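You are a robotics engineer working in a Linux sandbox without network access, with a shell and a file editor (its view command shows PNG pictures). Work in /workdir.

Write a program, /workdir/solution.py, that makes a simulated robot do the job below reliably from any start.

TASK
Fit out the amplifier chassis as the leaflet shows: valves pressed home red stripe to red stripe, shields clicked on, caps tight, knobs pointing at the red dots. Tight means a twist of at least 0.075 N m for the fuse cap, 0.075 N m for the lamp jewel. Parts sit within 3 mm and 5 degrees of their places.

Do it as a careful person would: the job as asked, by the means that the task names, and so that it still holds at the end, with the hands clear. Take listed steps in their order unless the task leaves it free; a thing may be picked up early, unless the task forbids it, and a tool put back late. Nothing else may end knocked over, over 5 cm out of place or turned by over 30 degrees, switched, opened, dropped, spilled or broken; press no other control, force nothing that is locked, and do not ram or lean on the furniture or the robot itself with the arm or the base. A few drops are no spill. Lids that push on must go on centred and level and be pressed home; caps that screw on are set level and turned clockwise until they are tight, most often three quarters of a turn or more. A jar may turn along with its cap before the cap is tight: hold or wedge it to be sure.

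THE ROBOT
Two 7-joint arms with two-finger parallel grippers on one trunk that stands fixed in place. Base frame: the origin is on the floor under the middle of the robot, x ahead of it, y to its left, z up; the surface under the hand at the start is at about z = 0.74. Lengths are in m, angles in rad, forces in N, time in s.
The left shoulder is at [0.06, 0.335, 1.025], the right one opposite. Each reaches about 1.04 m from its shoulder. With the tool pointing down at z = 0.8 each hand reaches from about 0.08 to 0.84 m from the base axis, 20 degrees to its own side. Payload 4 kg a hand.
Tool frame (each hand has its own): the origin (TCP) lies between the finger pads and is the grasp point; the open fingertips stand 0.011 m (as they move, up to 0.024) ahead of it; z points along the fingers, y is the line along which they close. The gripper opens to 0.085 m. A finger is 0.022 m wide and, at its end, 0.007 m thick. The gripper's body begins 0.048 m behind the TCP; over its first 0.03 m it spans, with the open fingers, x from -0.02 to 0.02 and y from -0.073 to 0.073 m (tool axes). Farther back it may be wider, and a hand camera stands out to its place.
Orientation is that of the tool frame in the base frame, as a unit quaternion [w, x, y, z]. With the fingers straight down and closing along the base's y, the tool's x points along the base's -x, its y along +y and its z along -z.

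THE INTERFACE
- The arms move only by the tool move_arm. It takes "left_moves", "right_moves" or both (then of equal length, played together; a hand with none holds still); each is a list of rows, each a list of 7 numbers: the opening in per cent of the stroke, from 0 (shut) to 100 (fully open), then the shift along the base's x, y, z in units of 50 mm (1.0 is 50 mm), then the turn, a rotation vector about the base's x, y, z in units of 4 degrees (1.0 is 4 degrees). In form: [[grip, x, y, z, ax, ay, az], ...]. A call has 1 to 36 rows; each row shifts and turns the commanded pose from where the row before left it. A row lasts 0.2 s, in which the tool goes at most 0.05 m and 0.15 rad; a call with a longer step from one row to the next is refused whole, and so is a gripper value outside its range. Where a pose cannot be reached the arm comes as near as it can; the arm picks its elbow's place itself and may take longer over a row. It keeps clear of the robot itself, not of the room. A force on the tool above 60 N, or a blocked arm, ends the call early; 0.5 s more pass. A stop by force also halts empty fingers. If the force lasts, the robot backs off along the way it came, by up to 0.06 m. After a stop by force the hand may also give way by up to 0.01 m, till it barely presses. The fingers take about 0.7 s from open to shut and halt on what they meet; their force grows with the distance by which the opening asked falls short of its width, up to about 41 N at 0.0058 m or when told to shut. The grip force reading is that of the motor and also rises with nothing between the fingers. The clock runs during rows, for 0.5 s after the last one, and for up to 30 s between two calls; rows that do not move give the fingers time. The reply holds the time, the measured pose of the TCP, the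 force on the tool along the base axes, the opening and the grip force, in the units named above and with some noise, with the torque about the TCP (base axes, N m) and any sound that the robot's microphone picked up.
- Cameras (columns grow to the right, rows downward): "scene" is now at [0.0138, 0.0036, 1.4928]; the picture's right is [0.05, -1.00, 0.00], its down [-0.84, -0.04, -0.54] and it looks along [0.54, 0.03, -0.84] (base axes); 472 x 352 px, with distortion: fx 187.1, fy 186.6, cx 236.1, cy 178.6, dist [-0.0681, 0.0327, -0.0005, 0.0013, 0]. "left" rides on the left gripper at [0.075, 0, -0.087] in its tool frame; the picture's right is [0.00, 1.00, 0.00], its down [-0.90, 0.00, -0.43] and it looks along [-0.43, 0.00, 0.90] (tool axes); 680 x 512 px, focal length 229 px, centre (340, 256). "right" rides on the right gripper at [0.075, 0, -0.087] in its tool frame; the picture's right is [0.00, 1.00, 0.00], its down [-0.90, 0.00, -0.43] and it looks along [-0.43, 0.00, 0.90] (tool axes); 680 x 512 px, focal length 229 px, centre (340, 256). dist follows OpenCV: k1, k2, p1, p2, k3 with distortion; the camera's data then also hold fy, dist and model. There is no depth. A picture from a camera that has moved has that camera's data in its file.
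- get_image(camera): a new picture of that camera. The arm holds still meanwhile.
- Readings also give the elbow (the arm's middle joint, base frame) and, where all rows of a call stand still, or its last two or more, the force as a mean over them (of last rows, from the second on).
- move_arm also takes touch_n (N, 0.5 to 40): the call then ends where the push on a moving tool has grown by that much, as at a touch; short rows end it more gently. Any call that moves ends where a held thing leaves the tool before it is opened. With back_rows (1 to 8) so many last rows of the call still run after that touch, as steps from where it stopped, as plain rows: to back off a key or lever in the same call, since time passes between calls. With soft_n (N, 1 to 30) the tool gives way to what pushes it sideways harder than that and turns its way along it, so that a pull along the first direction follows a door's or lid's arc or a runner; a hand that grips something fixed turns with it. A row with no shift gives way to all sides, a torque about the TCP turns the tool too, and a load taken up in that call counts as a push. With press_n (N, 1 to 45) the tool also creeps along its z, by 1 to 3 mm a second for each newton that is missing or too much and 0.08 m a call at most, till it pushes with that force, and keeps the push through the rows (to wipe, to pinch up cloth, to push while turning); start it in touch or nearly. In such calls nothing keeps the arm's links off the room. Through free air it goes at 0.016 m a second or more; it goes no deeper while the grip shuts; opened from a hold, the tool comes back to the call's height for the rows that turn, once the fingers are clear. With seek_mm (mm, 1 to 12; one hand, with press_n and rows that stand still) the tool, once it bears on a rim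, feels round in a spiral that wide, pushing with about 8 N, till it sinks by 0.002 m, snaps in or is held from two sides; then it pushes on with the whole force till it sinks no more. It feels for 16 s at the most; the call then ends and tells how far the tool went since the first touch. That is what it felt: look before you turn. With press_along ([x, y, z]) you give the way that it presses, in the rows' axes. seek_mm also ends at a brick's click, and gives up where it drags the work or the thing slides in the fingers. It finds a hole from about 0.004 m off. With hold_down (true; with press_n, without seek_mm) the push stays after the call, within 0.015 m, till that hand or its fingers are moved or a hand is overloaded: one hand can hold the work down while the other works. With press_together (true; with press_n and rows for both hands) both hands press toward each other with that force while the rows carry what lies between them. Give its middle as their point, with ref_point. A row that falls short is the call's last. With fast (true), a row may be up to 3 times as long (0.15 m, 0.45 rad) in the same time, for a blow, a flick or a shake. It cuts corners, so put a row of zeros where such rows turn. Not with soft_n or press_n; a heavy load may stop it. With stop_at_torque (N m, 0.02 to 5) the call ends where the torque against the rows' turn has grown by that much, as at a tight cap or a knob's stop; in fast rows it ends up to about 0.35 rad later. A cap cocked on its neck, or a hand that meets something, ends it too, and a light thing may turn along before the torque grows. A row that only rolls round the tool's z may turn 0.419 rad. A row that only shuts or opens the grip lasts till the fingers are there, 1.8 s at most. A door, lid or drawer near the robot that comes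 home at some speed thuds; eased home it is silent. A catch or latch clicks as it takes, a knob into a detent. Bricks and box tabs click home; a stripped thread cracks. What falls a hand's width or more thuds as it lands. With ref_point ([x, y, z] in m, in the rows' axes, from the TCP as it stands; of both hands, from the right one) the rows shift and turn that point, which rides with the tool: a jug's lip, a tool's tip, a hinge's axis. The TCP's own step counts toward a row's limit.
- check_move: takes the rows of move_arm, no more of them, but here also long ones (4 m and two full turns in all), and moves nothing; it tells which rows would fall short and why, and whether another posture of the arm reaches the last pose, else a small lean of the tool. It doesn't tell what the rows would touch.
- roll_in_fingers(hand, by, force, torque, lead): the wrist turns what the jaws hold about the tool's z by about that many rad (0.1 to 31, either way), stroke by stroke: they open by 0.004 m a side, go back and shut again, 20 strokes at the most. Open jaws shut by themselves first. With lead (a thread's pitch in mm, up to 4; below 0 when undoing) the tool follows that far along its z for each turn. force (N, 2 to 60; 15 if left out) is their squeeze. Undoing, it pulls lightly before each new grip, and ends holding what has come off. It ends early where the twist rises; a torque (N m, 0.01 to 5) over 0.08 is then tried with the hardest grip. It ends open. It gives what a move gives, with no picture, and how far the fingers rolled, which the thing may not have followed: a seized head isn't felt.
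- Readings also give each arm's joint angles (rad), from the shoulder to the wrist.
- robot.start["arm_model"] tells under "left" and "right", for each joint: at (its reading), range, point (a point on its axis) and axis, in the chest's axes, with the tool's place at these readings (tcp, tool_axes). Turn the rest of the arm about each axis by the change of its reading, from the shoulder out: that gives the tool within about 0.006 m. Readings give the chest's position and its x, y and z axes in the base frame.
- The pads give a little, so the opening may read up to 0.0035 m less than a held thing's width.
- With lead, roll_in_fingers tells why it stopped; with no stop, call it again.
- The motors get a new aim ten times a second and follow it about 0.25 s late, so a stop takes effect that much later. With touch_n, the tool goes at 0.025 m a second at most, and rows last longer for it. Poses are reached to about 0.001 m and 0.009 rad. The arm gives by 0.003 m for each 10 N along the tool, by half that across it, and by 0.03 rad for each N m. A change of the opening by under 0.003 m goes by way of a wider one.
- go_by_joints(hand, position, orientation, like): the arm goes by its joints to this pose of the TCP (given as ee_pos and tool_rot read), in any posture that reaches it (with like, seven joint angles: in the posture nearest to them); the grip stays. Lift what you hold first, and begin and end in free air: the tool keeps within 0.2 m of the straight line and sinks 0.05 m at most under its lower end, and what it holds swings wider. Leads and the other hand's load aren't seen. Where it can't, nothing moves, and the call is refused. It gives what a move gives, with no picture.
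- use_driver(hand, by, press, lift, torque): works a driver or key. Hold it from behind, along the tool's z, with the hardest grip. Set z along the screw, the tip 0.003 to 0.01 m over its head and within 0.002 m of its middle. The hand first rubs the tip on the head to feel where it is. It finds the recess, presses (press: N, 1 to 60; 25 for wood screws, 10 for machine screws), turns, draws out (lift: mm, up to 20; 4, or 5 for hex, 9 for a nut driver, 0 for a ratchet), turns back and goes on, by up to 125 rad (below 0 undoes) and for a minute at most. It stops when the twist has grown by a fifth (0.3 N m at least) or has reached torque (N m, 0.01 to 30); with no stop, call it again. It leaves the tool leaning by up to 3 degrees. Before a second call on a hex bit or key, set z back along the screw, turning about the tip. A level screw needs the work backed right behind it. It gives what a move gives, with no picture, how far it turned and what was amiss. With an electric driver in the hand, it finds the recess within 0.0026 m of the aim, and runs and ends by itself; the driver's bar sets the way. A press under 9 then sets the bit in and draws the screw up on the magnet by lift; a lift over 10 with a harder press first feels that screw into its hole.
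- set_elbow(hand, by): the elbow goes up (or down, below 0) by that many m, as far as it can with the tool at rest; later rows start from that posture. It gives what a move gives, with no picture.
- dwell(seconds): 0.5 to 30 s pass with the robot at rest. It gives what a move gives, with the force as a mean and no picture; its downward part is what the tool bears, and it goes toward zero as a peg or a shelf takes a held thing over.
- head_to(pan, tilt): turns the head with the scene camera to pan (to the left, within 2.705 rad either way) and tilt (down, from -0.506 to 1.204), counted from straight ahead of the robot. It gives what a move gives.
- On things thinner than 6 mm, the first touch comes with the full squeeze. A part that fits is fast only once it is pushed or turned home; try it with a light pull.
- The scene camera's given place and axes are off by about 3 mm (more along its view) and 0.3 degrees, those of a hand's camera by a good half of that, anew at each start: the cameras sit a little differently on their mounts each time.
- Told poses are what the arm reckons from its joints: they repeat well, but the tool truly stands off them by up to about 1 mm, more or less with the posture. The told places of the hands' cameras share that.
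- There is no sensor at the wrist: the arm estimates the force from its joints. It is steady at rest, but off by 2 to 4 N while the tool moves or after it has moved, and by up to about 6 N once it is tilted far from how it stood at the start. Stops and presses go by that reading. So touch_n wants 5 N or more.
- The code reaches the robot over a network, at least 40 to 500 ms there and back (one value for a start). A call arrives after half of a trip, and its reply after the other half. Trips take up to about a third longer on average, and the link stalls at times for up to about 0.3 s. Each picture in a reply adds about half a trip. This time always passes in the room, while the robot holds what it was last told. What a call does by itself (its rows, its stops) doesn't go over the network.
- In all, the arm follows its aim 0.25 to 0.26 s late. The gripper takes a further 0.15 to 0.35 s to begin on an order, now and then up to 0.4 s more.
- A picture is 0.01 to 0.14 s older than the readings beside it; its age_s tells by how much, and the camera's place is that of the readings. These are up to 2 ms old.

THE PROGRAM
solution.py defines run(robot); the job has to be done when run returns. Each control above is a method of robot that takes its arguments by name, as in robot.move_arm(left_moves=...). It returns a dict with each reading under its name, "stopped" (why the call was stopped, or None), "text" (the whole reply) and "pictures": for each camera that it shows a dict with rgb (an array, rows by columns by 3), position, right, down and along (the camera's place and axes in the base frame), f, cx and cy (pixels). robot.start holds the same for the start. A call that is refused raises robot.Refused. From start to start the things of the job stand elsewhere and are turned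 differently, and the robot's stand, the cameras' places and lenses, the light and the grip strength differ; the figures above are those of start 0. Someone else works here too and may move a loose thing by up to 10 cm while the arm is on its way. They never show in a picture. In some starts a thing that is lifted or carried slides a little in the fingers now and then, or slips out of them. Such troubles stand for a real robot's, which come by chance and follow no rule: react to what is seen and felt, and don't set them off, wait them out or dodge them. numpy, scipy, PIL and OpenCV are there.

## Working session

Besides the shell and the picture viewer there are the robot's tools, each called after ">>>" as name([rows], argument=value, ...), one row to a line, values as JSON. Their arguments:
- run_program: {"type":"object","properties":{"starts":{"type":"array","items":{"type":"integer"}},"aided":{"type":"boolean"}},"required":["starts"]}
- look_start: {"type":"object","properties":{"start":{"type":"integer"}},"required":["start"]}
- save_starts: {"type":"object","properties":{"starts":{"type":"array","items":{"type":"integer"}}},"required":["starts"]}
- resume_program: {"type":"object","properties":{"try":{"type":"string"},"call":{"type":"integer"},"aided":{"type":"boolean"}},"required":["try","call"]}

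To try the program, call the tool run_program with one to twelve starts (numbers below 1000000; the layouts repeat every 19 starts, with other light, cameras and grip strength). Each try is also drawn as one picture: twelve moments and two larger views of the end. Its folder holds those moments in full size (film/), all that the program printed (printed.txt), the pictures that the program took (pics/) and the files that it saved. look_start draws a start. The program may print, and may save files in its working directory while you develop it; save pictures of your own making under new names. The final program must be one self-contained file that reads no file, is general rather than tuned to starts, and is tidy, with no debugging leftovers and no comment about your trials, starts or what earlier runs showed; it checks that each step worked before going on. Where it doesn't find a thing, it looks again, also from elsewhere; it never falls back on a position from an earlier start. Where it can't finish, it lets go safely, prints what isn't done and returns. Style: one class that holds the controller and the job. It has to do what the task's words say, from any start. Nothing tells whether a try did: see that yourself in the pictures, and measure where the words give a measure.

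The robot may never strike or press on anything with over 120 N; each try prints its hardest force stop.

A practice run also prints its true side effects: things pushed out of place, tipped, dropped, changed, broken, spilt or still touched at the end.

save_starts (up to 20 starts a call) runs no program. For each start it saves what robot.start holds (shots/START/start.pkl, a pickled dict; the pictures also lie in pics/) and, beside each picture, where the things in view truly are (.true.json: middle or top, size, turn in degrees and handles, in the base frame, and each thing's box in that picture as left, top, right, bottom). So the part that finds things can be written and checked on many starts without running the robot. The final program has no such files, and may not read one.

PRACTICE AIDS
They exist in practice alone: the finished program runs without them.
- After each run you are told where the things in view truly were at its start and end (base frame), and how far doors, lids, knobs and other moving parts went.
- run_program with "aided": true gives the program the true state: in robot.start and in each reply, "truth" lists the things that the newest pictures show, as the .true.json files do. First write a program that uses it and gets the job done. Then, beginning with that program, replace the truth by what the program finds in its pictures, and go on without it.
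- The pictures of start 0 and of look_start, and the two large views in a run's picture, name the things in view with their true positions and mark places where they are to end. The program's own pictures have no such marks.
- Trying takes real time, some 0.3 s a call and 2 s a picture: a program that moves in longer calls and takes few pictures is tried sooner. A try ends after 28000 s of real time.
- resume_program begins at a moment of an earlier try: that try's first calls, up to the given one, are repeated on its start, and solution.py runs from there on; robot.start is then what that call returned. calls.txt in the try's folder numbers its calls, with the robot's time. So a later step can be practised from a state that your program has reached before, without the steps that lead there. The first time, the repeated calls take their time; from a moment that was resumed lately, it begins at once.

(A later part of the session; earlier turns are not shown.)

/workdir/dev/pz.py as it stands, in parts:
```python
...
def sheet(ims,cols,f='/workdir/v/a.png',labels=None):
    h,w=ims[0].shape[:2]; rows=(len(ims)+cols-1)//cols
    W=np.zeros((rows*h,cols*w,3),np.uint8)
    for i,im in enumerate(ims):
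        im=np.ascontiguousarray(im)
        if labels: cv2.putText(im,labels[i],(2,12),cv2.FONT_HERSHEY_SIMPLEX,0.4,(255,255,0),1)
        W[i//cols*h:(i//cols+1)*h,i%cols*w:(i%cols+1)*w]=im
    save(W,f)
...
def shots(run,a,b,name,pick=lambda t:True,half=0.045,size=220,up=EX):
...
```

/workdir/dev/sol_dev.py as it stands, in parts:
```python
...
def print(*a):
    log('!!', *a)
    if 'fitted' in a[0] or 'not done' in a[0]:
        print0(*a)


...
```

```bash
cd /workdir; sed -n 1,420p src/b_see.py
```

```text
# ---------------------------------------------------------------- pictures

def make_view(picture, mount=np.zeros(6)):
    """A picture with its camera; mount is the camera's correction (shift, turn) in its own axes."""
    axes = Rotation.from_matrix(np.stack([picture[k] for k in ('right', 'down', 'along')], 1)).as_matrix()
    return Record(rgb=picture['rgb'], pos=picture['position'] + axes @ mount[:3],
                  axes=axes @ Rotation.from_rotvec(mount[3:]).as_matrix(), dist=picture.get('dist'),
                  f=np.array([picture['f'], picture.get('fy', picture['f'])]),
                  c=np.array([picture['cx'], picture['cy']]) - 0.5)


def project(view, points):
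    p = (points - view.pos) @ view.axes
    q = p[..., :2] / np.maximum(p[..., 2:], 1e-3)
    if view.dist is not None:
        k1, k2, p1, p2, k3 = view.dist
        x, y = q[..., 0], q[..., 1]
        r = x * x + y * y
        g = 1 + r * (k1 + r * (k2 + r * k3))
        q = np.stack([x * g + 2 * p1 * x * y + p2 * (r + 2 * x * x), y * g + p1 * (r + 2 * y * y) + 2 * p2 * x * y], -1)
    return q * view.f + view.c


def lookup(image, pixels):
    """The image's values at these pixels (rows x columns x 2); zero outside it."""
    return cv2.remap(image, np.ascontiguousarray(pixels, np.float32), None, cv2.INTER_LINEAR)


def blur(image, sigma):
    return cv2.GaussianBlur(image, (0, 0), sigma)


def set_depth(view, boxes):
    """Note for each pixel how far (mm) it can see among these boxes; returns where it looks at the bench."""
    rows, columns = view.rgb.shape[:2]
    u, v = np.meshgrid(np.arange(0.5, columns, 2), np.arange(0.5, rows, 2))
    rays = np.stack([(u - view.c[0]) / view.f[0], (v - view.c[1]) / view.f[1], np.ones_like(u)], -1) @ view.axes.T
    rays = rays.astype(np.float32)
    floor = np.minimum((BENCH_Z - view.pos[2]) / np.minimum(rays[..., 2], -1e-6), 2).astype(np.float32)
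    depth = floor.copy()
    for b in boxes:
        ahead = (corners(b) - view.pos) @ view.axes[:, 2]
        if ahead.max() < 0:
            continue
        window = np.s_[:, :]
        if ahead.min() > 0.01:
            outline = np.maximum(project(view, corners(b)) / 2, 0).astype(int)
            (u0, v0), (u1, v1) = outline.min(0), outline.max(0) + 2
            window = np.s_[v0:v1, u0:u1]
        start, near, far = (view.pos - b.centre) @ b.axes, 0, 9
        for k in range(3):
            step = 1 / (rays[window] @ b.axes[:, k].astype(np.float32) + 1e-9)
            middle, half = -float(start[k]) * step, float(b.half[k]) * abs(step)
            near, far = np.maximum(near, middle - half), np.minimum(far, middle + half)
        depth[window] = np.where(near < far, np.minimum(depth[window], near), depth[window])
    view.depth = (cv2.resize(depth, (columns, rows)) * 1000 * ~view.hidden).astype(np.uint16)
    return (cv2.resize(np.uint8((depth == floor) & (floor < 0.6)), (columns, rows)) > 0) & ~view.hidden


def hand_mask(view, tcp, axes, width):
    mask = np.zeros(view.rgb.shape[:2], np.uint8)
    for b in hand_boxes(width):
        if b.name in ('palm', 'finger', 'link'):
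            outline = np.clip(project(view, tcp + corners(b) @ axes.T), -5000, 5000).astype(np.int32)
            cv2.fillConvexPoly(mask, cv2.convexHull(outline), 1)
    return cv2.dilate(mask, np.ones((5, 5), np.uint8)) > 0


def develop(view, boxes, hidden, bench_colour):
    """Add the maps that the part finder reads; colours are taken relative to the bench's."""
    view.hidden = hidden
    bench = set_depth(view, boxes)
    light = np.log(blur(view.rgb.astype(np.float32), 0.6) + 8)
    colour = light @ np.array([[1 / 3, 1, 0], [1 / 3, -1, 1], [1 / 3, 0, -1]], np.float32)
    wood = colour[bench & (colour[..., 2] > 0.25) & (colour[..., 1] > 0.08)][::7]
    view.bench_colour = np.median(wood, 0) if len(wood) > 500 else bench_colour
    colour -= view.bench_colour
    level = np.exp(colour[..., 0] / 2)
    busy = blur(np.minimum(abs(level - blur(level, 2)), 0.12), 1.5)
    view.colour = np.clip(np.dstack([colour * [50, 100, 100] + 128, busy * 2000]) + 0.5, 0, 255).astype(np.uint8)
    shade = np.dstack([2 * level, 1.2 * colour[..., 1] * level, 1.2 * colour[..., 2] * level])
    maps = []
    for sigma, floor in ((0.6, 0.02), (2.0, 0.01)):
        gy, gx = np.gradient(blur(shade, sigma), axis=(0, 1))
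        xx, yy, xy = (gx * gx).sum(2), (gy * gy).sum(2), (gx * gy).sum(2)
        strength = np.sqrt(xx + yy) + 1e-6
        scale = 60 / strength / (blur(strength, 1.5 + sigma) + floor)
        maps += [(xx - yy) * scale, 2 * xy * scale]
    view.edges = np.clip(np.dstack(maps) + 128.5, 0, 255).astype(np.uint8)
    return view


def channels(colour):
    """Brightness, red against green, green against blue (log ratios to the bench's) and local contrast."""
    c = colour.astype(np.float32)
    return (c[..., 0] - 128) / 50, (c[..., 1] - 128) / 100, (c[..., 2] - 128) / 100, c[..., 3] / 2000


def likeness(colour, ranges):
    """How well the colours fit a material, from 0 to 1."""
    levels = channels(np.arange(256)[:, None].repeat(4, 1))
    fit = 1
    for k, (level, (low, high), soft) in enumerate(zip(levels, ranges, (0.2, 0.05, 0.06, 0.015))):
        fit = fit * np.exp(-((level - np.clip(level, low, high)) / soft) ** 2)[colour[..., k]]
    return fit


# ---------------------------------------------------------------- the parts

def shape(length, sides=(), rims=(), dome=None, bands=(), faces=()):
    """Probe points of a turned part, in mm from its foot, for its outline and for its materials.

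    A point's five numbers go with (top, axis, toward the camera, sideways, up the picture). Its six weights go
    with (always, seen from the side, from above, from below, top rim in sight, foot rim in sight).
    """
    points, tangents, weights = [], [], []
    for s0, s1, r0, r1 in sides:
        n = int(np.clip((s1 - s0) / 4, 2, 8))
        for t, y in product((np.arange(n) + 0.5) / n, (-1, 1)):
            points.append((s0 + t * (s1 - s0), 0, y * (r0 + t * (r1 - r0)), 0))
            tangents.append((s1 - s0, 0, y * (r1 - r0), 0))
            weights.append(np.array([0, 1, 0, 0, 0, 0]) * (s1 - s0) / n)
    for s, r, facing in rims:
        n = 16 if r > 6 else 8
        for phi in (np.arange(n) + 0.5) * 2 * np.pi / n:
            x, y = np.cos(phi), np.sin(phi)
            if x > 0 or facing:
                points.append((s, r * x, r * y, 0))
                tangents.append((0, -y, x, 0))
                weight = [0, 1, facing > 0, facing < 0, 0, 0] if x > 0 else [0, 0, 0, 0, facing > 0, facing < 0]
                weights.append(np.array(weight) * 5 * r / n)
    patches = []
    if dome:
        s, r, height, material = dome
        for phi in (np.arange(10) + 0.5) * np.pi / 10:
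            y, z = np.cos(phi), np.sin(phi)
            points.append((s, 0, r * y, r * z))
            tangents.append((0, 0, -z, y))
            weights.append(np.array([1, 0, 0, 0, 0, 0]) * np.pi * r / 10)
        spots = [(s + 0.6 * height, 0, 0.6 * r * y, 0) for y in (-1, 0, 1)]
        spots += [(s + 0.3 * height, 0.5 * r, 0.4 * r * y, 0) for y in (-1, 1)]
        spots += [(s, 0, 0.3 * r * y, 0.7 * r) for y in (-1, 1)]
        patches.append((material, spots, [0.6, 0, 0.4, -0.6, 0, 0]))
    for s0, s1, r, material in bands:
        spots = [(s0 + t * (s1 - s0), r * np.cos(phi), r * np.sin(phi), 0)
                 for t in (0.2, 0.5, 0.8) for phi in (-0.7, 0, 0.7)]
        patches.append((material, spots, [0, 1, 0, 0, 0, 0]))
    for s, r, material in faces:
        spots = [(s, r * np.cos(phi), r * np.sin(phi), 0) for phi in np.arange(8) * np.pi / 4]
        patches.append((material, spots, [0, 0, s > 0, s == 0, 0, 0]))

    def table(rows, first):
        rows = (np.array(rows, float) - [first * length, 0, 0, 0]) * MM
        return np.column_stack([np.full(len(rows), first), rows]).astype(np.float32)

    return Record(points=table(points, 1), tangents=table(tangents, 0), weights=np.array(weights, np.float32),
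                  patches=[(m, table(spots, 1), np.array(w, np.float32)) for m, spots, w in patches],
                  squash=dome[2] / dome[1] if dome else 1)


# Ranges of brightness, red/green, green/blue and local contrast.
MATERIALS = {
    'mirror': ((-0.6, 0.9), (-0.2, -0.08), (-0.4, -0.2), (0.04, 1)),
    'plate': ((-0.9, -0.25), (-0.18, -0.08), (-0.32, -0.2), (0, 1)),
    'black': ((-3, -0.8), (-0.2, 0.06), (-0.36, 0.1), (0, 1)),
    'red': ((-1, 0), (0.5, 1.3), (-0.4, 0.1), (0, 1)),
    'brown': ((-1.3, -0.3), (0.18, 0.55), (-0.2, 0.12), (0, 1)),
    'brass': ((-1, 0.3), (0.03, 0.35), (0.25, 1.3), (0, 1)),
    'white': ((0.1, 1), (-0.28, -0.09), (-0.44, -0.2), (0, 1)),
    'cream': ((0.15, 0.9), (-0.14, -0.08), (-0.19, -0.11), (0, 1)),
    'pale': ((-0.5, 0.9), (-0.18, -0.05), (-0.3, -0.08), (0, 1)),
    'bench': ((-1.2, 0.6), (-0.04, 0.06), (-0.07, 0.12), (0, 0.03)),
    'rack': ((-1.2, -0.4), (-0.2, -0.13), (-0.37, -0.25), (0, 1)),
    'grey': ((-0.5, 0.9), (-0.19, -0.11), (-0.35, -0.2), (0, 1)),
}
SHAPES = {
    'fuse': dict(length=32, sides=[(0, 32, 3.2, 3.2)], rims=[(32, 3.1, 1), (25.6, 3.2, 0), (6.4, 3.2, 0), (0, 3.1, -1)],
                 bands=[(7, 25, 3, 'grey')], faces=[(32, 1.3, 'white')]),
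    'bulb': dict(length=27, sides=[(0, 12, 4.5, 4.5), (13, 22, 4.8, 5.2)],
                 rims=[(27, 3.2, 1), (12.3, 4.5, 0), (0.3, 4.3, -1)],
                 dome=(22, 5.1, 5, 'pale'), bands=[(1, 11, 4.5, 'brass'), (14, 23, 5, 'pale')]),
    'fuse cap': dict(length=18, sides=[(1, 17, 8.8, 8.8)], rims=[(17.8, 8.2, 1), (0.8, 8.5, -1)],
                     bands=[(1, 17, 9, 'black')], faces=[(18, 5, 'black'), (0, 6, 'black')]),
    'jewel': dict(length=22, sides=[(0, 9, 10.3, 10.3), (11, 16, 8, 8)], rims=[(11, 7.8, 0), (0, 10, -1)],
                  dome=(15, 8.2, 7.5, 'red'), bands=[(11, 17, 8, 'red')]),
    'knob': dict(length=17, sides=[(3, 17, 10.1, 9)], rims=[(17, 9, 1), (0, 10.8, -1)],
                 bands=[(2, 16, 9.5, 'pale')], faces=[(17, 5, 'cream'), (0, 7, 'cream')]),
    'shield': dict(length=67, sides=[(0, 64, 14, 14)], rims=[(66.6, 13.1, 1), (66.6, 5.6, 1), (0, 14, -1)],
                   bands=[(5, 62, 14, 'pale')], faces=[(67, 9.7, 'grey'), (67, 3, 'black')]),
    'small valve': dict(length=58, sides=[(9, 45, 10.7, 10.7), (19, 37, 7.3, 7.3)],
                        rims=[(45.8, 10.3, 0), (18.5, 7.5, 0), (10, 10.3, -1)],
                        dome=(46, 10.3, 8.5, 'mirror'), bands=[(19, 37, 7, 'plate')]),
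    'power valve': dict(length=82, sides=[(14, 34, 15.6, 15.6), (35, 69, 14.5, 14.5)],
                        rims=[(69.5, 14.5, 0), (34, 15, 0), (14, 15.6, -1)],
                        dome=(71, 14.5, 12.5, 'mirror'), bands=[(15, 33, 15.5, 'black'), (48, 66, 9, 'plate')]),
    'rectifier': dict(length=96, sides=[(14, 34, 15.6, 15.6), (40, 85, 18, 18)],
                      rims=[(85.5, 17.9, 0), (34, 15.5, 0), (14, 15.6, -1)],
                      dome=(86, 17.9, 11.5, 'mirror'), bands=[(15, 33, 15.5, 'brown'), (48, 79, 11, 'plate')]),
    'thumb nut': dict(length=10, sides=[(1, 9, 8.8, 8.8)], rims=[(9.5, 8.4, 1), (0.5, 8.5, -1)],
                      bands=[(1, 9, 9, 'black')], faces=[(10, 6, 'black')]),
}
# The score of a clear sighting.
CLEAR = {'fuse': 1.45, 'bulb': 1.35, 'fuse cap': 1.55, 'jewel': 1.4, 'knob': 1.48, 'shield': 1.5, 'small valve': 1.12,
         'power valve': 1.2, 'rectifier': 1.0, 'thumb nut': 1.55}
# Points (height over the foot, radius, slope of the surface in degrees) of the red stripe or the knob's pointer.
BASE_STRIPE = [(s, 15.8, 0) for s in range(17, 33, 3)]
SOCKET_STRIPE = [(s, 16.2, 0) for s in (3, 5, 7, 9)]
MARK = {'small valve': [(s, 10.8, 0) for s in range(12, 46, 4)]
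                       + [(47.5, 10.6, 15), (49.7, 9.7, 30), (51.7, 8.3, 45), (52.9, 7, 55), (53.8, 5.5, 60)],
        'power valve': BASE_STRIPE + [(73.3, 15.2, 20), (75.5, 14.3, 30), (77.5, 13.1, 35), (79.4, 11.6, 45),
                                      (81, 9.8, 55), (81.7, 8, 70), (82.2, 6.2, 75)],
        'rectifier': BASE_STRIPE + [(88.1, 18.6, 20), (90.1, 17.6, 30), (92, 16.1, 40), (93.6, 14.1, 50),
                                    (95.1, 11.9, 65), (95.7, 9.6, 80), (96, 7.4, 80)],
        'knob': [(17, r, 90) for r in np.arange(1.2, 8.5, 0.8)]}
# How far above the bench (mm) the foot of a part is when it stands in its hole of the rack.
IN_RACK = {'fuse': 4, 'bulb': 8, 'small valve': 13, 'power valve': 6, 'rectifier': 6}
# What draws the eye to each kind: material, size (mm) and depths under the top (mm) at which it may show.
CUES = {
    'fuse': [('white', 3, (0, 10, 16))],
    'bulb': [('white', 4, (4,)), ('brass', 4, (21,))],
    'fuse cap': [('black', 8, (7,))],
    'thumb nut': [('black', 8, (4,))],
    'jewel': [('red', 7, (6,))],
    'knob': [('cream', 8, (1, 8, 16))],
    'shield': [('black', 5, (0,)), ('grey', 12, (2, 18, 34, 50))],
    'small valve': [('mirror', 9, (9,)), ('plate', 8, (28,))],
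    'power valve': [('mirror', 12, (9,)), ('black', 13, (58,))],
    'rectifier': [('mirror', 12, (9,)), ('brown', 13, (71,))],
}
MODELS = {name: shape(**spec) for name, spec in SHAPES.items()}
MODELS['pins'] = shape(58, sides=[(1, 6, 5, 5), (1, 6, 2, 2)])


def rate(views, kind, tops, axes, coarse=False):
    """How well the outline, and how well the materials, of a part in these poses fit the views."""
    model = MODELS[kind]
    pos, rot = np.array([v.pos for v in views]), np.array([v.axes for v in views])
    top, axis = (tops - pos[:, None]) @ rot, axes @ rot
    eye = -unit(top)
    cos = np.sum(eye * axis, -1, keepdims=True)
    sin = np.sqrt(np.maximum(1 - cos * cos, 0))
    toward = unit(eye - cos * axis)
    upward = (sin * axis - cos * toward) * np.hypot(model.squash * sin, cos)
    basis = np.stack([top, axis, toward, np.cross(axis, toward), upward], 2).astype(np.float32)
    aspect = np.concatenate([np.ones_like(cos), sin, np.maximum(cos, 0), np.maximum(-cos, 0),
                             ramp(cos, -0.1, 0.1), ramp(-cos, -0.1, 0.1)], -1).astype(np.float32)

    def read(table, layer):
        p = table @ basis
        q = p[..., :2] / np.maximum(p[..., 2:], 1e-3)
        pixels = [np.float32(v.f) * k + np.float32(v.c) for v, k in zip(views, q)]
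        depth = np.array([lookup(v.depth, k) for v, k in zip(views, pixels)])
        values = np.array([lookup(getattr(v, layer), k) for v, k in zip(views, pixels)])
        return q, values, (depth > p[..., 2] * 1000 - 4) & (p[..., 2] > 0.03)

    q, e, seen = read(model.points, 'edges')
    e = e[..., 2 * coarse:2 * coarse + 2] - np.float32(128)
    t = model.tangents @ basis
    tx, ty = t[..., 0] - q[..., 0] * t[..., 2], t[..., 1] - q[..., 1] * t[..., 2]
    edge = (e[..., 0] * (ty * ty - tx * tx) - e[..., 1] * 2 * tx * ty) / (tx * tx + ty * ty + 1e-20) / 60
    weight = aspect @ model.weights.T
    weight /= weight.sum(-1, keepdims=True)
    outline = (edge * weight * seen).sum((0, 2)) / ((weight * seen).sum((0, 2)) + 0.3)
    total, amount = 0, 0.3
    for material, table, weight in model.patches:
        _, colour, seen = read(table, 'colour')
        weight = seen * np.maximum(aspect @ weight, 0)[..., None] / len(table)
        total = total + (likeness(colour, MATERIALS[material]) * weight).sum((0, 2))
        amount = amount + weight.sum((0, 2))
    return outline, total / amount


def length_of(kind):
    return SHAPES[kind]['length'] * MM


def radius_of(kind):
    return max(side[2] for side in SHAPES[kind]['sides']) * MM


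def middle_of(part):
    return part.top - part.axis * length_of(part.kind) / 2


def lowest(kind, tops, axes):
    spec = SHAPES[kind]
    rings = [(s, r) for s0, s1, r0, r1 in spec['sides'] for s, r in ((s0, r0), (s1, r1))] + [(0, 4), (spec['length'], 2)]
    s, radius = np.array(rings).T * MM
    up = axes[..., 2:]
    return (tops[..., 2:] + (s - length_of(kind)) * up - radius * np.sqrt(np.maximum(1 - up * up, 0))).min(-1)


def balls(kind, tops, axes):
    """Centres and radius of a row of balls that fills the part."""
    length = length_of(kind)
    radius = min(radius_of(kind), length / 2)
    depths = np.linspace(radius, length - SHAPES[kind]['sides'][0][0] * MM / 2 - radius, int(1.5 * length / radius))
    return tops[..., None, :] - depths[:, None] * axes[..., None, :], radius


def merit(views, kind, tops, axes, solids, coarse=False):
    """The fit to the views; where solids are given, less a penalty for being sunk into them or afloat."""
    outline, material = rate(views, kind, tops, axes, coarse)
    score = outline + 0.5 * material
    if solids is None:
        return score
    gaps = [lowest(kind, tops, axes) - BENCH_Z]
    centres, radius = balls(kind, tops, axes)
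    for b in solids:
        gap = box_gap(b, centres).min(-1) - radius
        gaps.append(np.where(axes[:, 2] > 0.999, np.maximum(gap, 0), gap) if b.name == 'rack' and kind in IN_RACK else gap)
    gaps = np.array(gaps)
    return score - 60 * np.maximum(-0.002 - gaps, 0).sum(0) - 25 * np.maximum(gaps.min(0) - 0.005, 0)


def polish(views, kind, middle, axis, solids, freedom, steps=(3, 1.5, 0.8, 0.4, 0.2)):
    """Move a part to where it fits the views best.

    It may 'slide' level, 'sidle' across the first view, 'shift' any way, 'swivel' as it lies, or go 'free'.
    """
    half = length_of(kind) / 2
    if solids is not None:
        solids = [b for b in solids if box_gap(b, middle) < half + 0.03]
    for step in steps:
        for _ in range(6):
            u, v = across(axis)
            sideways = unit(np.cross(axis, middle - views[0].pos))
            shifts = {'slide': (EX, EY), 'sidle': (sideways,), 'swivel': (u, axis)}.get(freedom, (u, v, axis))
            tilts = {'swivel': (u,), 'free': (u, v)}.get(freedom, ())
            lever = step * MM / 2 / max(half, 0.012)
            moves = [(np.zeros(3), axis)] + [(s * step * MM * d, axis) for d in shifts for s in (-1, 1)]
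            moves += [(s * lever * half * end * d, unit(axis + s * lever * d)) for d in tilts for s in (-1, 1) for end in (-1, 1)]
            middles, axes = middle + np.array([m[0] for m in moves]), np.array([m[1] for m in moves])
            score = merit(views, kind, middles + half * axes, axes, solids, coarse=step > 2)
            best = score.argmax()
            middle, axis = middles[best], axes[best]
            if best == 0:
                break
    return Record(kind=kind, top=middle + half * axis, axis=axis, score=score[best], mark=None)


def appeal(views, part):
    """The score by which poses of one part are compared; it is the pins that tell a small valve's ends apart."""
    tipped = part.kind == 'small valve' and part.axis[2] < 0.75
    return part.score + (0.4 * rate(views, 'pins', part.top[None], part.axis[None])[0][0] - 0.1 if tipped else 0)


def settle(views, part, solids):
    """Fit the part as leaning freely, and as standing or lying on what is under it, which is likelier."""
    kind, half = part.kind, length_of(part.kind) / 2
    ends = (1, -1) if part.axis[2] < 0.75 else (1,)
    frees = [polish(views, kind, middle_of(part), end * part.axis, solids, 'free') for end in ends]
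    frees.append(polish(views, kind, middle_of(part), part.axis, solids, 'free', (0.8, 0.4, 0.2)))
    free = max(frees, key=lambda p: appeal(views, p))
    middle, rests = middle_of(free), []
    levels = [BENCH_Z] + [b.centre[2] + b.half[2] for b in solids
                          if b.axes[2, 2] > 0.99 and box_gap(b, np.array([*middle[:2], b.centre[2]])) < 0.003]
    if free.axis[2] > 0.75:
        if kind in IN_RACK and any(b.name == 'rack' and box_gap(b, free.top - 1.8 * half * EZ) < 0.01 for b in solids):
            levels.append(BENCH_Z + IN_RACK[kind] * MM)
        rests += [([*free.top[:2], z + half], EZ, 'slide', 0.1) for z in levels]
    if free.axis[2] < -0.75:
        rests += [([*middle[:2], z + half], axis, 'slide', bonus) for z in levels for axis, bonus in ((-EZ, 0.05), (EZ, 0.1))]
    if abs(free.axis[2]) < 0.6:
        rests += [([*middle[:2], z + radius_of(kind)], unit(free.axis * [end, end, 0]), 'swivel', 0.08)
                  for z in levels for end in (1, -1)]
    fits = [free]
    for start, axis, freedom, bonus in rests:
        if abs(start[2] - middle[2]) < 0.008:
            fits.append(polish(views, kind, np.array(start), axis, solids, freedom))
            fits[-1].score += bonus
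    free.score -= 0.12 * (half < 0.02)
    return max(fits, key=lambda p: appeal(views, p))


def refit(views, part, solids, hinges, most):
    """The best of many fits, begun with the part tilted by up to so many degrees about each hinge and slid along itself."""
    half = length_of(part.kind) / 2
    axes = [turn(hinge, degrees) @ part.axis for hinge in hinges for degrees in range(-most, most + 1, 4)]
    starts = [(middle_of(part) + end * half * (part.axis - axis) - slid * axis, axis)
              for axis in axes for end, slid in product((-0.6, 0, 0.6), (0, 0.006, 0.014))]
    starts += [(middle_of(part) - slid * part.axis, -part.axis) for slid in (0, 0.006)]
    fits = [polish(views, part.kind, *start, solids, 'free', (1.5, 0.8, 0.4)) for start in starts]
    best = max(fits, key=lambda fit: appeal(views, fit) - 0.002 * min(angle(fit.axis, part.axis), 40))
    return polish(views, part.kind, middle_of(best), best.axis, solids, 'free', (0.4, 0.2))


def best_views(views, point, count):
    """The nearest views that show the point."""
    shown = [v for v in views
             if lookup(v.depth, project(v, point[None, None]))[0, 0] * MM > (point - v.pos) @ v.axes[:, 2] - 0.01 > 0]
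    return sorted(shown, key=lambda v: np.linalg.norm(v.pos - point))[:count]


def shares(views, materials, low, high, step):
    """For each cell (z, x, y) of a grid and each material: the share of the views that show it there."""
    xs, ys, zs = (np.arange(a, b + step / 2, step, dtype=np.float32) for a, b in zip(low, high))
    total = np.zeros((len(zs), len(xs), len(ys), len(materials)), np.float32)
    amount = np.full(total.shape[:3], 0.5, np.float32)
    for v in views:
        maps = np.dstack([cv2.convertScaleAbs(blur(likeness(v.colour, MATERIALS[m]), 1), alpha=255) for m in materials])
        rot, f, c = np.float32(v.axes), np.float32(v.f), np.float32(v.c)
        flat = xs[:, None, None] * rot[0] + ys[:, None] * rot[1] - np.float32(v.pos @ v.axes)
        for k, z in enumerate(zs):
            p = flat + z * rot[2]
            pixels = p[..., :2] / np.maximum(p[..., 2:], 1e-3) * f + c
            weight = (lookup(v.depth, pixels) > p[..., 2] * 1000 - 3) * ramp(p[..., 2], 0.45, 0.25) * (p[..., 2] > 0.04)
            total[k] += lookup(maps, pixels).reshape(total.shape[1:]) * weight[..., None]
            amount[k] += weight
    total /= 255 * amount[..., None]
    return total, amount


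def cue_points(views, cues, taken, low, high, count):
    """For each (material, size): the free places between low and high where the views agree on such a blob."""
    step = 0.003
    materials = sorted({m for m, _ in cues})
    share, _ = shares(views, materials, low, high, step)
    found = {}
```

```bash
cd /workdir; grep -n '^def \|^[A-Z_]* = ' src/d_plan.py | head -70; sed -n '/^GRIP = /,/^def strain/p' src/d_plan.py | head -190; cat dev/pz.py dev/q61.py
```

```text
5:SHOULDER = {hand: np.array([0.06, side * 0.335, 1.025]) for hand, side in SIDE.items()}
7:FULL_WIDTH = 0.085
8:PLENTY = 0.03
9:STANDOFF = 0.045
10:UP = np.array([0, 0, 1.0, 0, 0, 0])
13:def stance(pos, axes, near=0):
20:def poses_of(stances):
26:def pose_of(one):
31:def drawn_back(one, distance=STANDOFF):
35:def between(a, b, step, degrees):
41:def posture(hand, pos, axes):
54:def leeway(hand, pos, axes):
59:def nearer_hand(point):
63:def fill(boxes):
74:def hand_balls(width):
78:def load_balls(held):
84:def gap_to(thing, points):
95:def bounds(thing):
103:def clearance(hand, spheres, pos, axes, things):
119:def tightness(gap):
124:def strain(slack):
129:def windings(hand, start, goal):
137:def effort(way):
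141:def ways_between(start, goal, lane):
153:def plan_route(hand, spheres, start, goal, things, haze, lane):
194:def travel_times(hand, start, stances):
200:def short_tour(hand, start, stances):
208:def plan_views(hand, targets, anchors, leans, heights, floor, start, things, count, valve=None):
263:GRIP = {'fuse': (9, 7, 0, 32), 'bulb': (11, 9, 3, 27), 'fuse cap': (13, 10, 0, 18), 'jewel': (18, 16, 4, 22),
266:ROLLS = np.arange(0, 360, 10)
267:SCREWED = ('jewel', 'fuse cap')
269:STANDING = {'jewel': 2.2, 'fuse cap': 2.2, 'knob': 2.2, 'shield': 2.2, 'small valve': 3, 'fuse': 3, 'bulb': 3.5}
272:def open_width(grip):
277:def grips(kind):
301:def pinches(kind):
309:def is_pinch(grip):
313:def tool_poses(held, top, axis):
323:def in_fingers(part, pos, axes):
331:def is_long(kind):
335:def is_lying(part):
339:def grip_poses(grip, part, rolling):
347:def fingertips(pos, axes, width):
354:def shifts_to_room(part, things, front):
373:def glancing(part, pos, axes, shift):
381:def ways_on(grip):
GRIP = {'fuse': (9, 7, 0, 32), 'bulb': (11, 9, 3, 27), 'fuse cap': (13, 10, 0, 18), 'jewel': (18, 16, 4, 22),
        'knob': (13, 10, 0, 17), 'shield': (24, 14, 0, 67), 'small valve': (24, 20, 12, 49),
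        'power valve': (28, 22, 12, 68), 'rectifier': (30, 22, 10, 82)}
ROLLS = np.arange(0, 360, 10)
SCREWED = ('jewel', 'fuse cap')
# The cost of standing a part on the bench for a new grip: the more, the likelier it topples.
STANDING = {'jewel': 2.2, 'fuse cap': 2.2, 'knob': 2.2, 'shield': 2.2, 'small valve': 3, 'fuse': 3, 'bulb': 3.5}


def open_width(grip):
    return round(grip.span + 0.008, 3)


@lru_cache(maxsize=None)
def grips(kind):
    """Ways to hold a part: slant of the fingers to its axis, their span, its top and axis in the tool frame, and a cost."""
    best, least, first, last = GRIP[kind]
    span = 2 * radius_of(kind)
    tip, ways = reach_of_tips(span), []
    body = fill([b for b in hand_boxes(span) if b.name not in ('finger', 'link')])
    for depth, cost in ((best, 0), (least, 0.6)):
        ways.append(Record(kind=kind, slant=0, span=span, top=EZ * (tip - depth * MM), axis=-EZ, cost=cost, free=0))
    for slant, flip, depth, deep in product((20, 45, 65, 90, 115, 135), (1, -1), np.linspace(first + 3, last, 7), (1.6, 3.2, 5.5, 9)):
        sin, cos = np.sin(np.radians(slant)), np.cos(np.radians(slant))
        upper = depth - min(11 / sin, deep / max(-cos, 1e-3))
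        lower = depth + min(11 / sin, deep / max(cos, 1e-3))
        covered = min(lower, last) - max(upper, first)
        if covered > 7:
            axis = np.array([flip * sin, 0, -cos])
            middle = (min(lower, last) + max(upper, first)) / 2
            cost = ramp(covered, 16, 7) + ramp(deep + 6 * abs(cos), 9, 0) + abs(middle - SHAPES[kind]['length'] / 2) / 60
            way = Record(kind=kind, slant=slant, span=span, top=EZ * (tip - deep * MM) + depth * MM * axis, axis=axis,
                         cost=cost, free=upper - 13 * abs(cos) / sin)
            if (gap_to(way, body[:, :3]) - body[:, 3]).min() > 0.002:
                ways.append(way)
    return ways


def pinches(kind):
    """Ways to hold a part by its two ends, which serve only to get it out of a corner."""
    span = length_of(kind)
    return [Record(kind=kind, slant=90, span=span, top=np.array([x * MM, end * span / 2, reach_of_tips(span) - deep * MM]),
                   axis=end * EY, cost=ramp(deep, 7, 0) + abs(x) / 10, free=0)
            for x, deep, end in product((0, -6, 6), (1.6, 3.2, 7), (1, -1)) if span < FULL_WIDTH - 0.01]


def is_pinch(grip):
    return abs(grip.axis[1]) > 0.7


def tool_poses(held, top, axis):
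    """The poses of the tool, rolled round the axis, that put a held part's top and axis here."""
    side = EX if is_pinch(held) else EY
    frame = np.stack([np.cross(side, held.axis), side, held.axis], 1)
    level = across(axis)[0] if abs(axis[2]) > 0.995 else unit(np.cross(EZ, axis))
    rolls = Rotation.from_rotvec(np.outer(np.radians(ROLLS), axis)).as_matrix()
    axes = rolls @ np.stack([np.cross(level, axis), level, axis], 1) @ frame.T
    return top - axes @ held.top, axes


def in_fingers(part, pos, axes):
    """The top, axis and mark of a part in the frame of the tool, whose fingers bring it midway between them."""
    held = placed(part, -axes.T @ pos, axes.T)
    axis = unit(held.axis * ([0, 1, 0] if is_pinch(held) else [1, 0, 1]))
    mark = None if held.mark is None else unit(held.mark - axis * (held.mark @ axis))
    return dict(top=middle_of(held) * [1, 0, 1] + axis * length_of(part.kind) / 2, axis=axis, mark=mark)


def is_long(kind):
    return length_of(kind) > 0.05


def is_lying(part):
    return abs(part.axis[2]) < 0.2


def grip_poses(grip, part, rolling):
    """The tool's poses for this grip and their extra cost. A part that can roll may be taken a little off centre."""
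    pos, axes = tool_poses(grip, part.top, part.axis)
    offsets = np.array([0, -0.0025, 0.0025] if rolling else [0])
    pos = pos + np.multiply.outer(offsets, axes[:, :, 1])
    return pos.reshape(-1, 3), np.tile(axes, (len(offsets), 1, 1)), np.repeat(300 * abs(offsets), len(axes))


def fingertips(pos, axes, width):
    """The corners of the fingers' ends at each pose."""
    tips = np.array([(x, y * (width / 2 + out), reach_of_tips(width))
                     for x in (-0.011, 0, 0.011) for y in (-1, 1) for out in (0.002, 0.008)])
    return pos[:, None] + tips @ axes.transpose(0, 2, 1)


def shifts_to_room(part, things, front):
    """Level shifts that take a part past things to where it has more room, and not beyond x = front; the best first."""
    def gaps(points):
        return np.min([gap_to(thing, points) for thing in things], 0)

    def room(points):
        return sum(np.minimum(gaps(points + z * EZ), 0.03 + z / 2).mean() for z in (0, 0.04, 0.08))

    centres, radius = balls(part.kind, part.top, part.axis)
    things = [thing for thing in things if bounds(thing)[1][2] > lowest(part.kind, part.top, part.axis) + 0.004]
    worth, in_hole = {}, gaps(centres).min() < radius - 0.005
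    for degrees, length in () if in_hole else product(range(0, 360, 20), (0.02, 0.04, 0.06)):
        shift = turn(EZ, bearing(part.axis) + degrees) @ EX * length
        path = centres + np.linspace(0, 1, 7)[:, None, None] * shift
        if gaps(path).min() > min(gaps(centres).min(), radius) - 0.001 and path[-1, :, 0].min() > min(front, centres[:, 0].min()):
            worth[tuple(shift)] = room(path[-1]) - room(centres) + 0.01 * abs(unit(shift) @ part.axis) - 0.1 * length
    return np.array([shift for shift in sorted(worth, key=worth.get, reverse=True) if worth[shift] > 0])


def glancing(part, pos, axes, shift):
    """For each pose: how far (m) the shut fingers pass from the middle stretch of the part as they shift."""
    fingers = hand_balls(0)[hand_balls(0)[:, 4] > 0, :3]
    points = pos[:, None] + fingers @ axes.transpose(0, 2, 1)
    cores = middle_of(part) + np.outer(np.linspace(-0.3, 0.3, 7), part.axis) * length_of(part.kind)
    return np.linalg.norm(np.cross(points[:, :, None] - cores, unit(shift)), axis=-1).min((1, 2))


def ways_on(grip):
    """What can be done with a part that is held like this, and what each way costs in itself."""
    kind, costs = grip.kind, {'lay': 7}
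    if is_pinch(grip):
        return costs
    if grip.slant <= (0 if kind in SCREWED else 45):
        costs['insert'] = grip.slant / 18
    if kind in STANDING and grip.slant <= 90:
        costs['stand'] = STANDING[kind]
    if grip.slant >= 65 and grip.free > GRIP[kind][1] + 3:
        costs['pass'] = 3
    elif is_long(kind):
        costs['pass'] = 6
    return costs
"""helpers on job pictures"""
from ds import *
import re
def num(f): return int(re.findall(r'(\d+)\.pkl?$',f)[0])
def pics(run): return sorted(glob.glob(f'/workdir/runs/{run}/p[0-9]*.pkl'),key=num)
def rawview(p):
    v=make_view(p,p['mount']); v.pos=v.pos-p['offset']; return v
def dview(p,boxes):
    v=rawview(p); return develop(v,boxes+p['other'],hand_mask(v,*p['pose'],p['width']),p['bench'])
def crop(v,point,half=0.03,size=240,up=EZ):
    """virtual camera looking at point"""
    z=unit(point-v.pos); x=unit(np.cross(z,up)); y=np.cross(z,x)
    g=plane_grid(point,np.stack([y,x],1),size//2,size//2,half*2/size)
    return cv2.remap(v.rgb,np.float32(project(v,g)),None,cv2.INTER_CUBIC)
def sheet(ims,cols,f='/workdir/v/a.png',labels=None):
    h,w=ims[0].shape[:2]; rows=(len(ims)+cols-1)//cols
    W=np.zeros((rows*h,cols*w,3),np.uint8)
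    for i,im in enumerate(ims):
        im=np.ascontiguousarray(im)
        if labels: cv2.putText(im,labels[i],(2,12),cv2.FONT_HERSHEY_SIMPLEX,0.4,(255,255,0),1)
        W[i//cols*h:(i//cols+1)*h,i%cols*w:(i%cols+1)*w]=im
    save(W,f)
TN={'fuse':'fuse','pilot bulb':'bulb','fuse cap':'fuse cap','lamp jewel':'jewel','small valve':'small valve','valve shield':'shield','power valve':'power valve','rectifier valve':'rectifier','amplifier knob':'knob'}
def shots(run,a,b,name,pick=lambda t:True,half=0.045,size=220,up=EX):
    ims,lab=[],[]
    for f in pics(run):
        if a<=num(f)<=b:
            p=L(f); T=[t for t in p['truth'] or [] if TN.get(t['name'])==name and pick(t)]
            if T:
                v=rawview(p); t=min(T,key=lambda t:np.linalg.norm(t['centre']-v.pos)); ims.append(crop(v,np.array(t['centre']),half,size,up)); lab.append(f"{run[4:]} {num(f)} t{t['tilt']} d{np.linalg.norm(t['centre']-v.pos):.2f}")
    return ims,lab
from pz import *
import sys
def job(d):
    j=ChassisFitter.__new__(ChassisFitter); vars(j).update(d); j.floor=plane_grid(np.append(j.origin[:2], BENCH_Z + 0.004), np.eye(3), 110, 180, CELL); return j
if __name__=='__main__':
  for f in sorted(glob.glob('/workdir/runs/0[23]*/search_*.pk')):
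    run=f.split('/')[-2]; n=num(f); d=L(f)
    line=[l for l in open(f'/workdir/runs/{run}/log.txt') if f'#{n} search' in l][0]
    place=d['origin']+np.array(re.search(r'search \[(.*?)\]',line)[1].split(),float)*MM
    views=[dview(L(x),d['boxes']) for x in [x for x in pics(run) if num(x)<=n][-6:]]
    j=job(d); old=[p for p in j.loose]; j.loose=[]
    low, high = np.maximum(place[:2] - 0.14, j.origin[:2] - [0.22, 1]), place[:2] + 0.14
    t=time.process_time(); j.remember(views,low,high,4)
    kind=next(s.kind for s in j.sites if not s.done)
    fm=lambda ps:[f'{np.round((middle_of(p)-j.origin)*1000).astype(int)}{angle(p.axis,EZ):.0f}/{trust(p):.2f}' for p in ps if p.kind==kind and ((low<middle_of(p)[:2])&(middle_of(p)[:2]<high)).all()]
    a,b=fm(old),fm(j.loose)
    print(run[:3],run[9:],n,kind,*a,'=>',*b,f'{time.process_time()-t:.1f}s')
```

```bash
cd /workdir; sed -n 420,490p src/b_see.py; cd dev; export OMP_NUM_THREADS=1 OPENBLAS_NUM_THREADS=1; cat > q65.py <<'E'
from pz import *
ims,lab=[],[]
for run,a,b,name in (('034_start9',1337,1359,'knob'),('034_start9',1435,1448,'knob'),('034_start12',1404,1417,'knob'),('034_start12',1516,1529,'knob'),('034_start12',264,284,'fuse cap'),('034_start12',519,539,'fuse cap')):
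    i,l=shots(run,a,b,name,lambda t:t['tilt']>60,half=0.025,size=200)
    ims+=i[:4]; lab+=l[:4]
    print(run,a,name,len(i))
sheet(ims,6,labels=lab)
E
python3 q65.py
```

```text
    found = {}
    for material, size in cues:
        sigma = size * MM / step
        blob = np.array([blur(s, 0.5 * sigma) - 0.8 * blur(s, 1.4 * sigma) for s in share[..., materials.index(material)]])
        k, i, j = np.nonzero((blob > 0.06) & (blob == maximum_filter(blob, (5, 2 * int(sigma) + 1, 2 * int(sigma) + 1))))
        points = (low + np.column_stack([i, j, k]) * step)[np.argsort(-blob[k, i, j])]
        for thing in taken:
            points = points[gap_to(thing, points) > (-0.002 if getattr(thing, 'name', '') == 'rack' else 0.002)]
        found[material, size] = points[:count]
    return found


DIRECTIONS = np.array([turn(EZ, 360 * k / n) @ turn(EY, tilt) @ EZ
                       for tilt, n in ((0, 1), (20, 8), (40, 14), (65, 20), (90, 24), (115, 20), (140, 14), (180, 1))
                       for k in range(n)])


def find_parts(views, kinds, solids, barred, low, high, count):
    """The poses of these kinds that the views support between low and high, outside of what is barred."""
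    cues = cue_points(views, {c[:2] for kind in kinds for c in CUES[kind]}, solids + barred, np.array(low), high, 5 * count)
    found = []
    for kind in kinds:
        guesses = []
        for material, size, depths in CUES[kind]:
            axes = np.tile(DIRECTIONS, (len(depths), 1))
            for point in cues[material, size]:
                near = best_views(views, point, 7)
                tops = point + axes * np.repeat(depths, len(DIRECTIONS))[:, None] * MM
                sunk = np.maximum(BENCH_Z - lowest(kind, tops, axes), 0)
                tops[:, 2] += sunk
                able = np.flatnonzero(sunk < 0.012)
                if len(near) < 2 or not len(able):
                    continue
                score = merit(near[:5], kind, tops[able], axes[able], [b for b in solids if box_gap(b, point) < 0.1], True)
                for group in (abs(axes[able, 2]) > 0.99, abs(axes[able, 2]) < 0.99):
                    k = np.where(group, score, -9).argmax()
                    if group[k] and score[k] > 0.3:
                        guesses.append((score[k], near, Record(kind=kind, top=tops[able[k]], axis=axes[able[k]])))
        fits = []
        for _, near, guess in sorted(guesses, key=lambda g: -g[0])[:2 * count]:
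            fit = polish(near, kind, middle_of(guess), guess.axis, solids, 'free' if abs(guess.axis[2]) < 0.99 else 'shift', (3, 1.5))
            fits.append((fit, near))
        kept = []
        for fit, near in sorted(fits, key=lambda f: -f[0].score):
            if len(kept) < count and fit.score > 0.5 and not any(
                    np.linalg.norm(fit.top - p.top) < 0.006 and angle(fit.axis, p.axis) < 25 for p in kept):
                kept.append(settle(near, fit, solids))
        found += kept
    return found


def strongest(parts):
    """The parts that no more trusted one overlaps."""
    kept = []
    for part in sorted(parts, key=lambda p: -trust(p)):
        if not any(overlap(part, other) for other in kept):
            kept.append(part)
    return kept


def trust(part):
    return part.score / CLEAR[part.kind]


def overlap(a, b):
    (p, r), (q, s) = balls(a.kind, a.top, a.axis), balls(b.kind, b.top, b.axis)
    return np.linalg.norm(p[:, None] - q, axis=-1).min() < max(0.75 * (r + s), max(r, s))


def read_mark(view, part, line, radial, offsets):
    """How strongly a line's points show, and how well they can be seen, if it lay in these directions (columns)."""
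034_start9 1337 knob 6
034_start9 1435 knob 4
034_start12 1404 knob 4
034_start12 1516 knob 4
034_start12 264 fuse cap 6
034_start12 519 fuse cap 6
```

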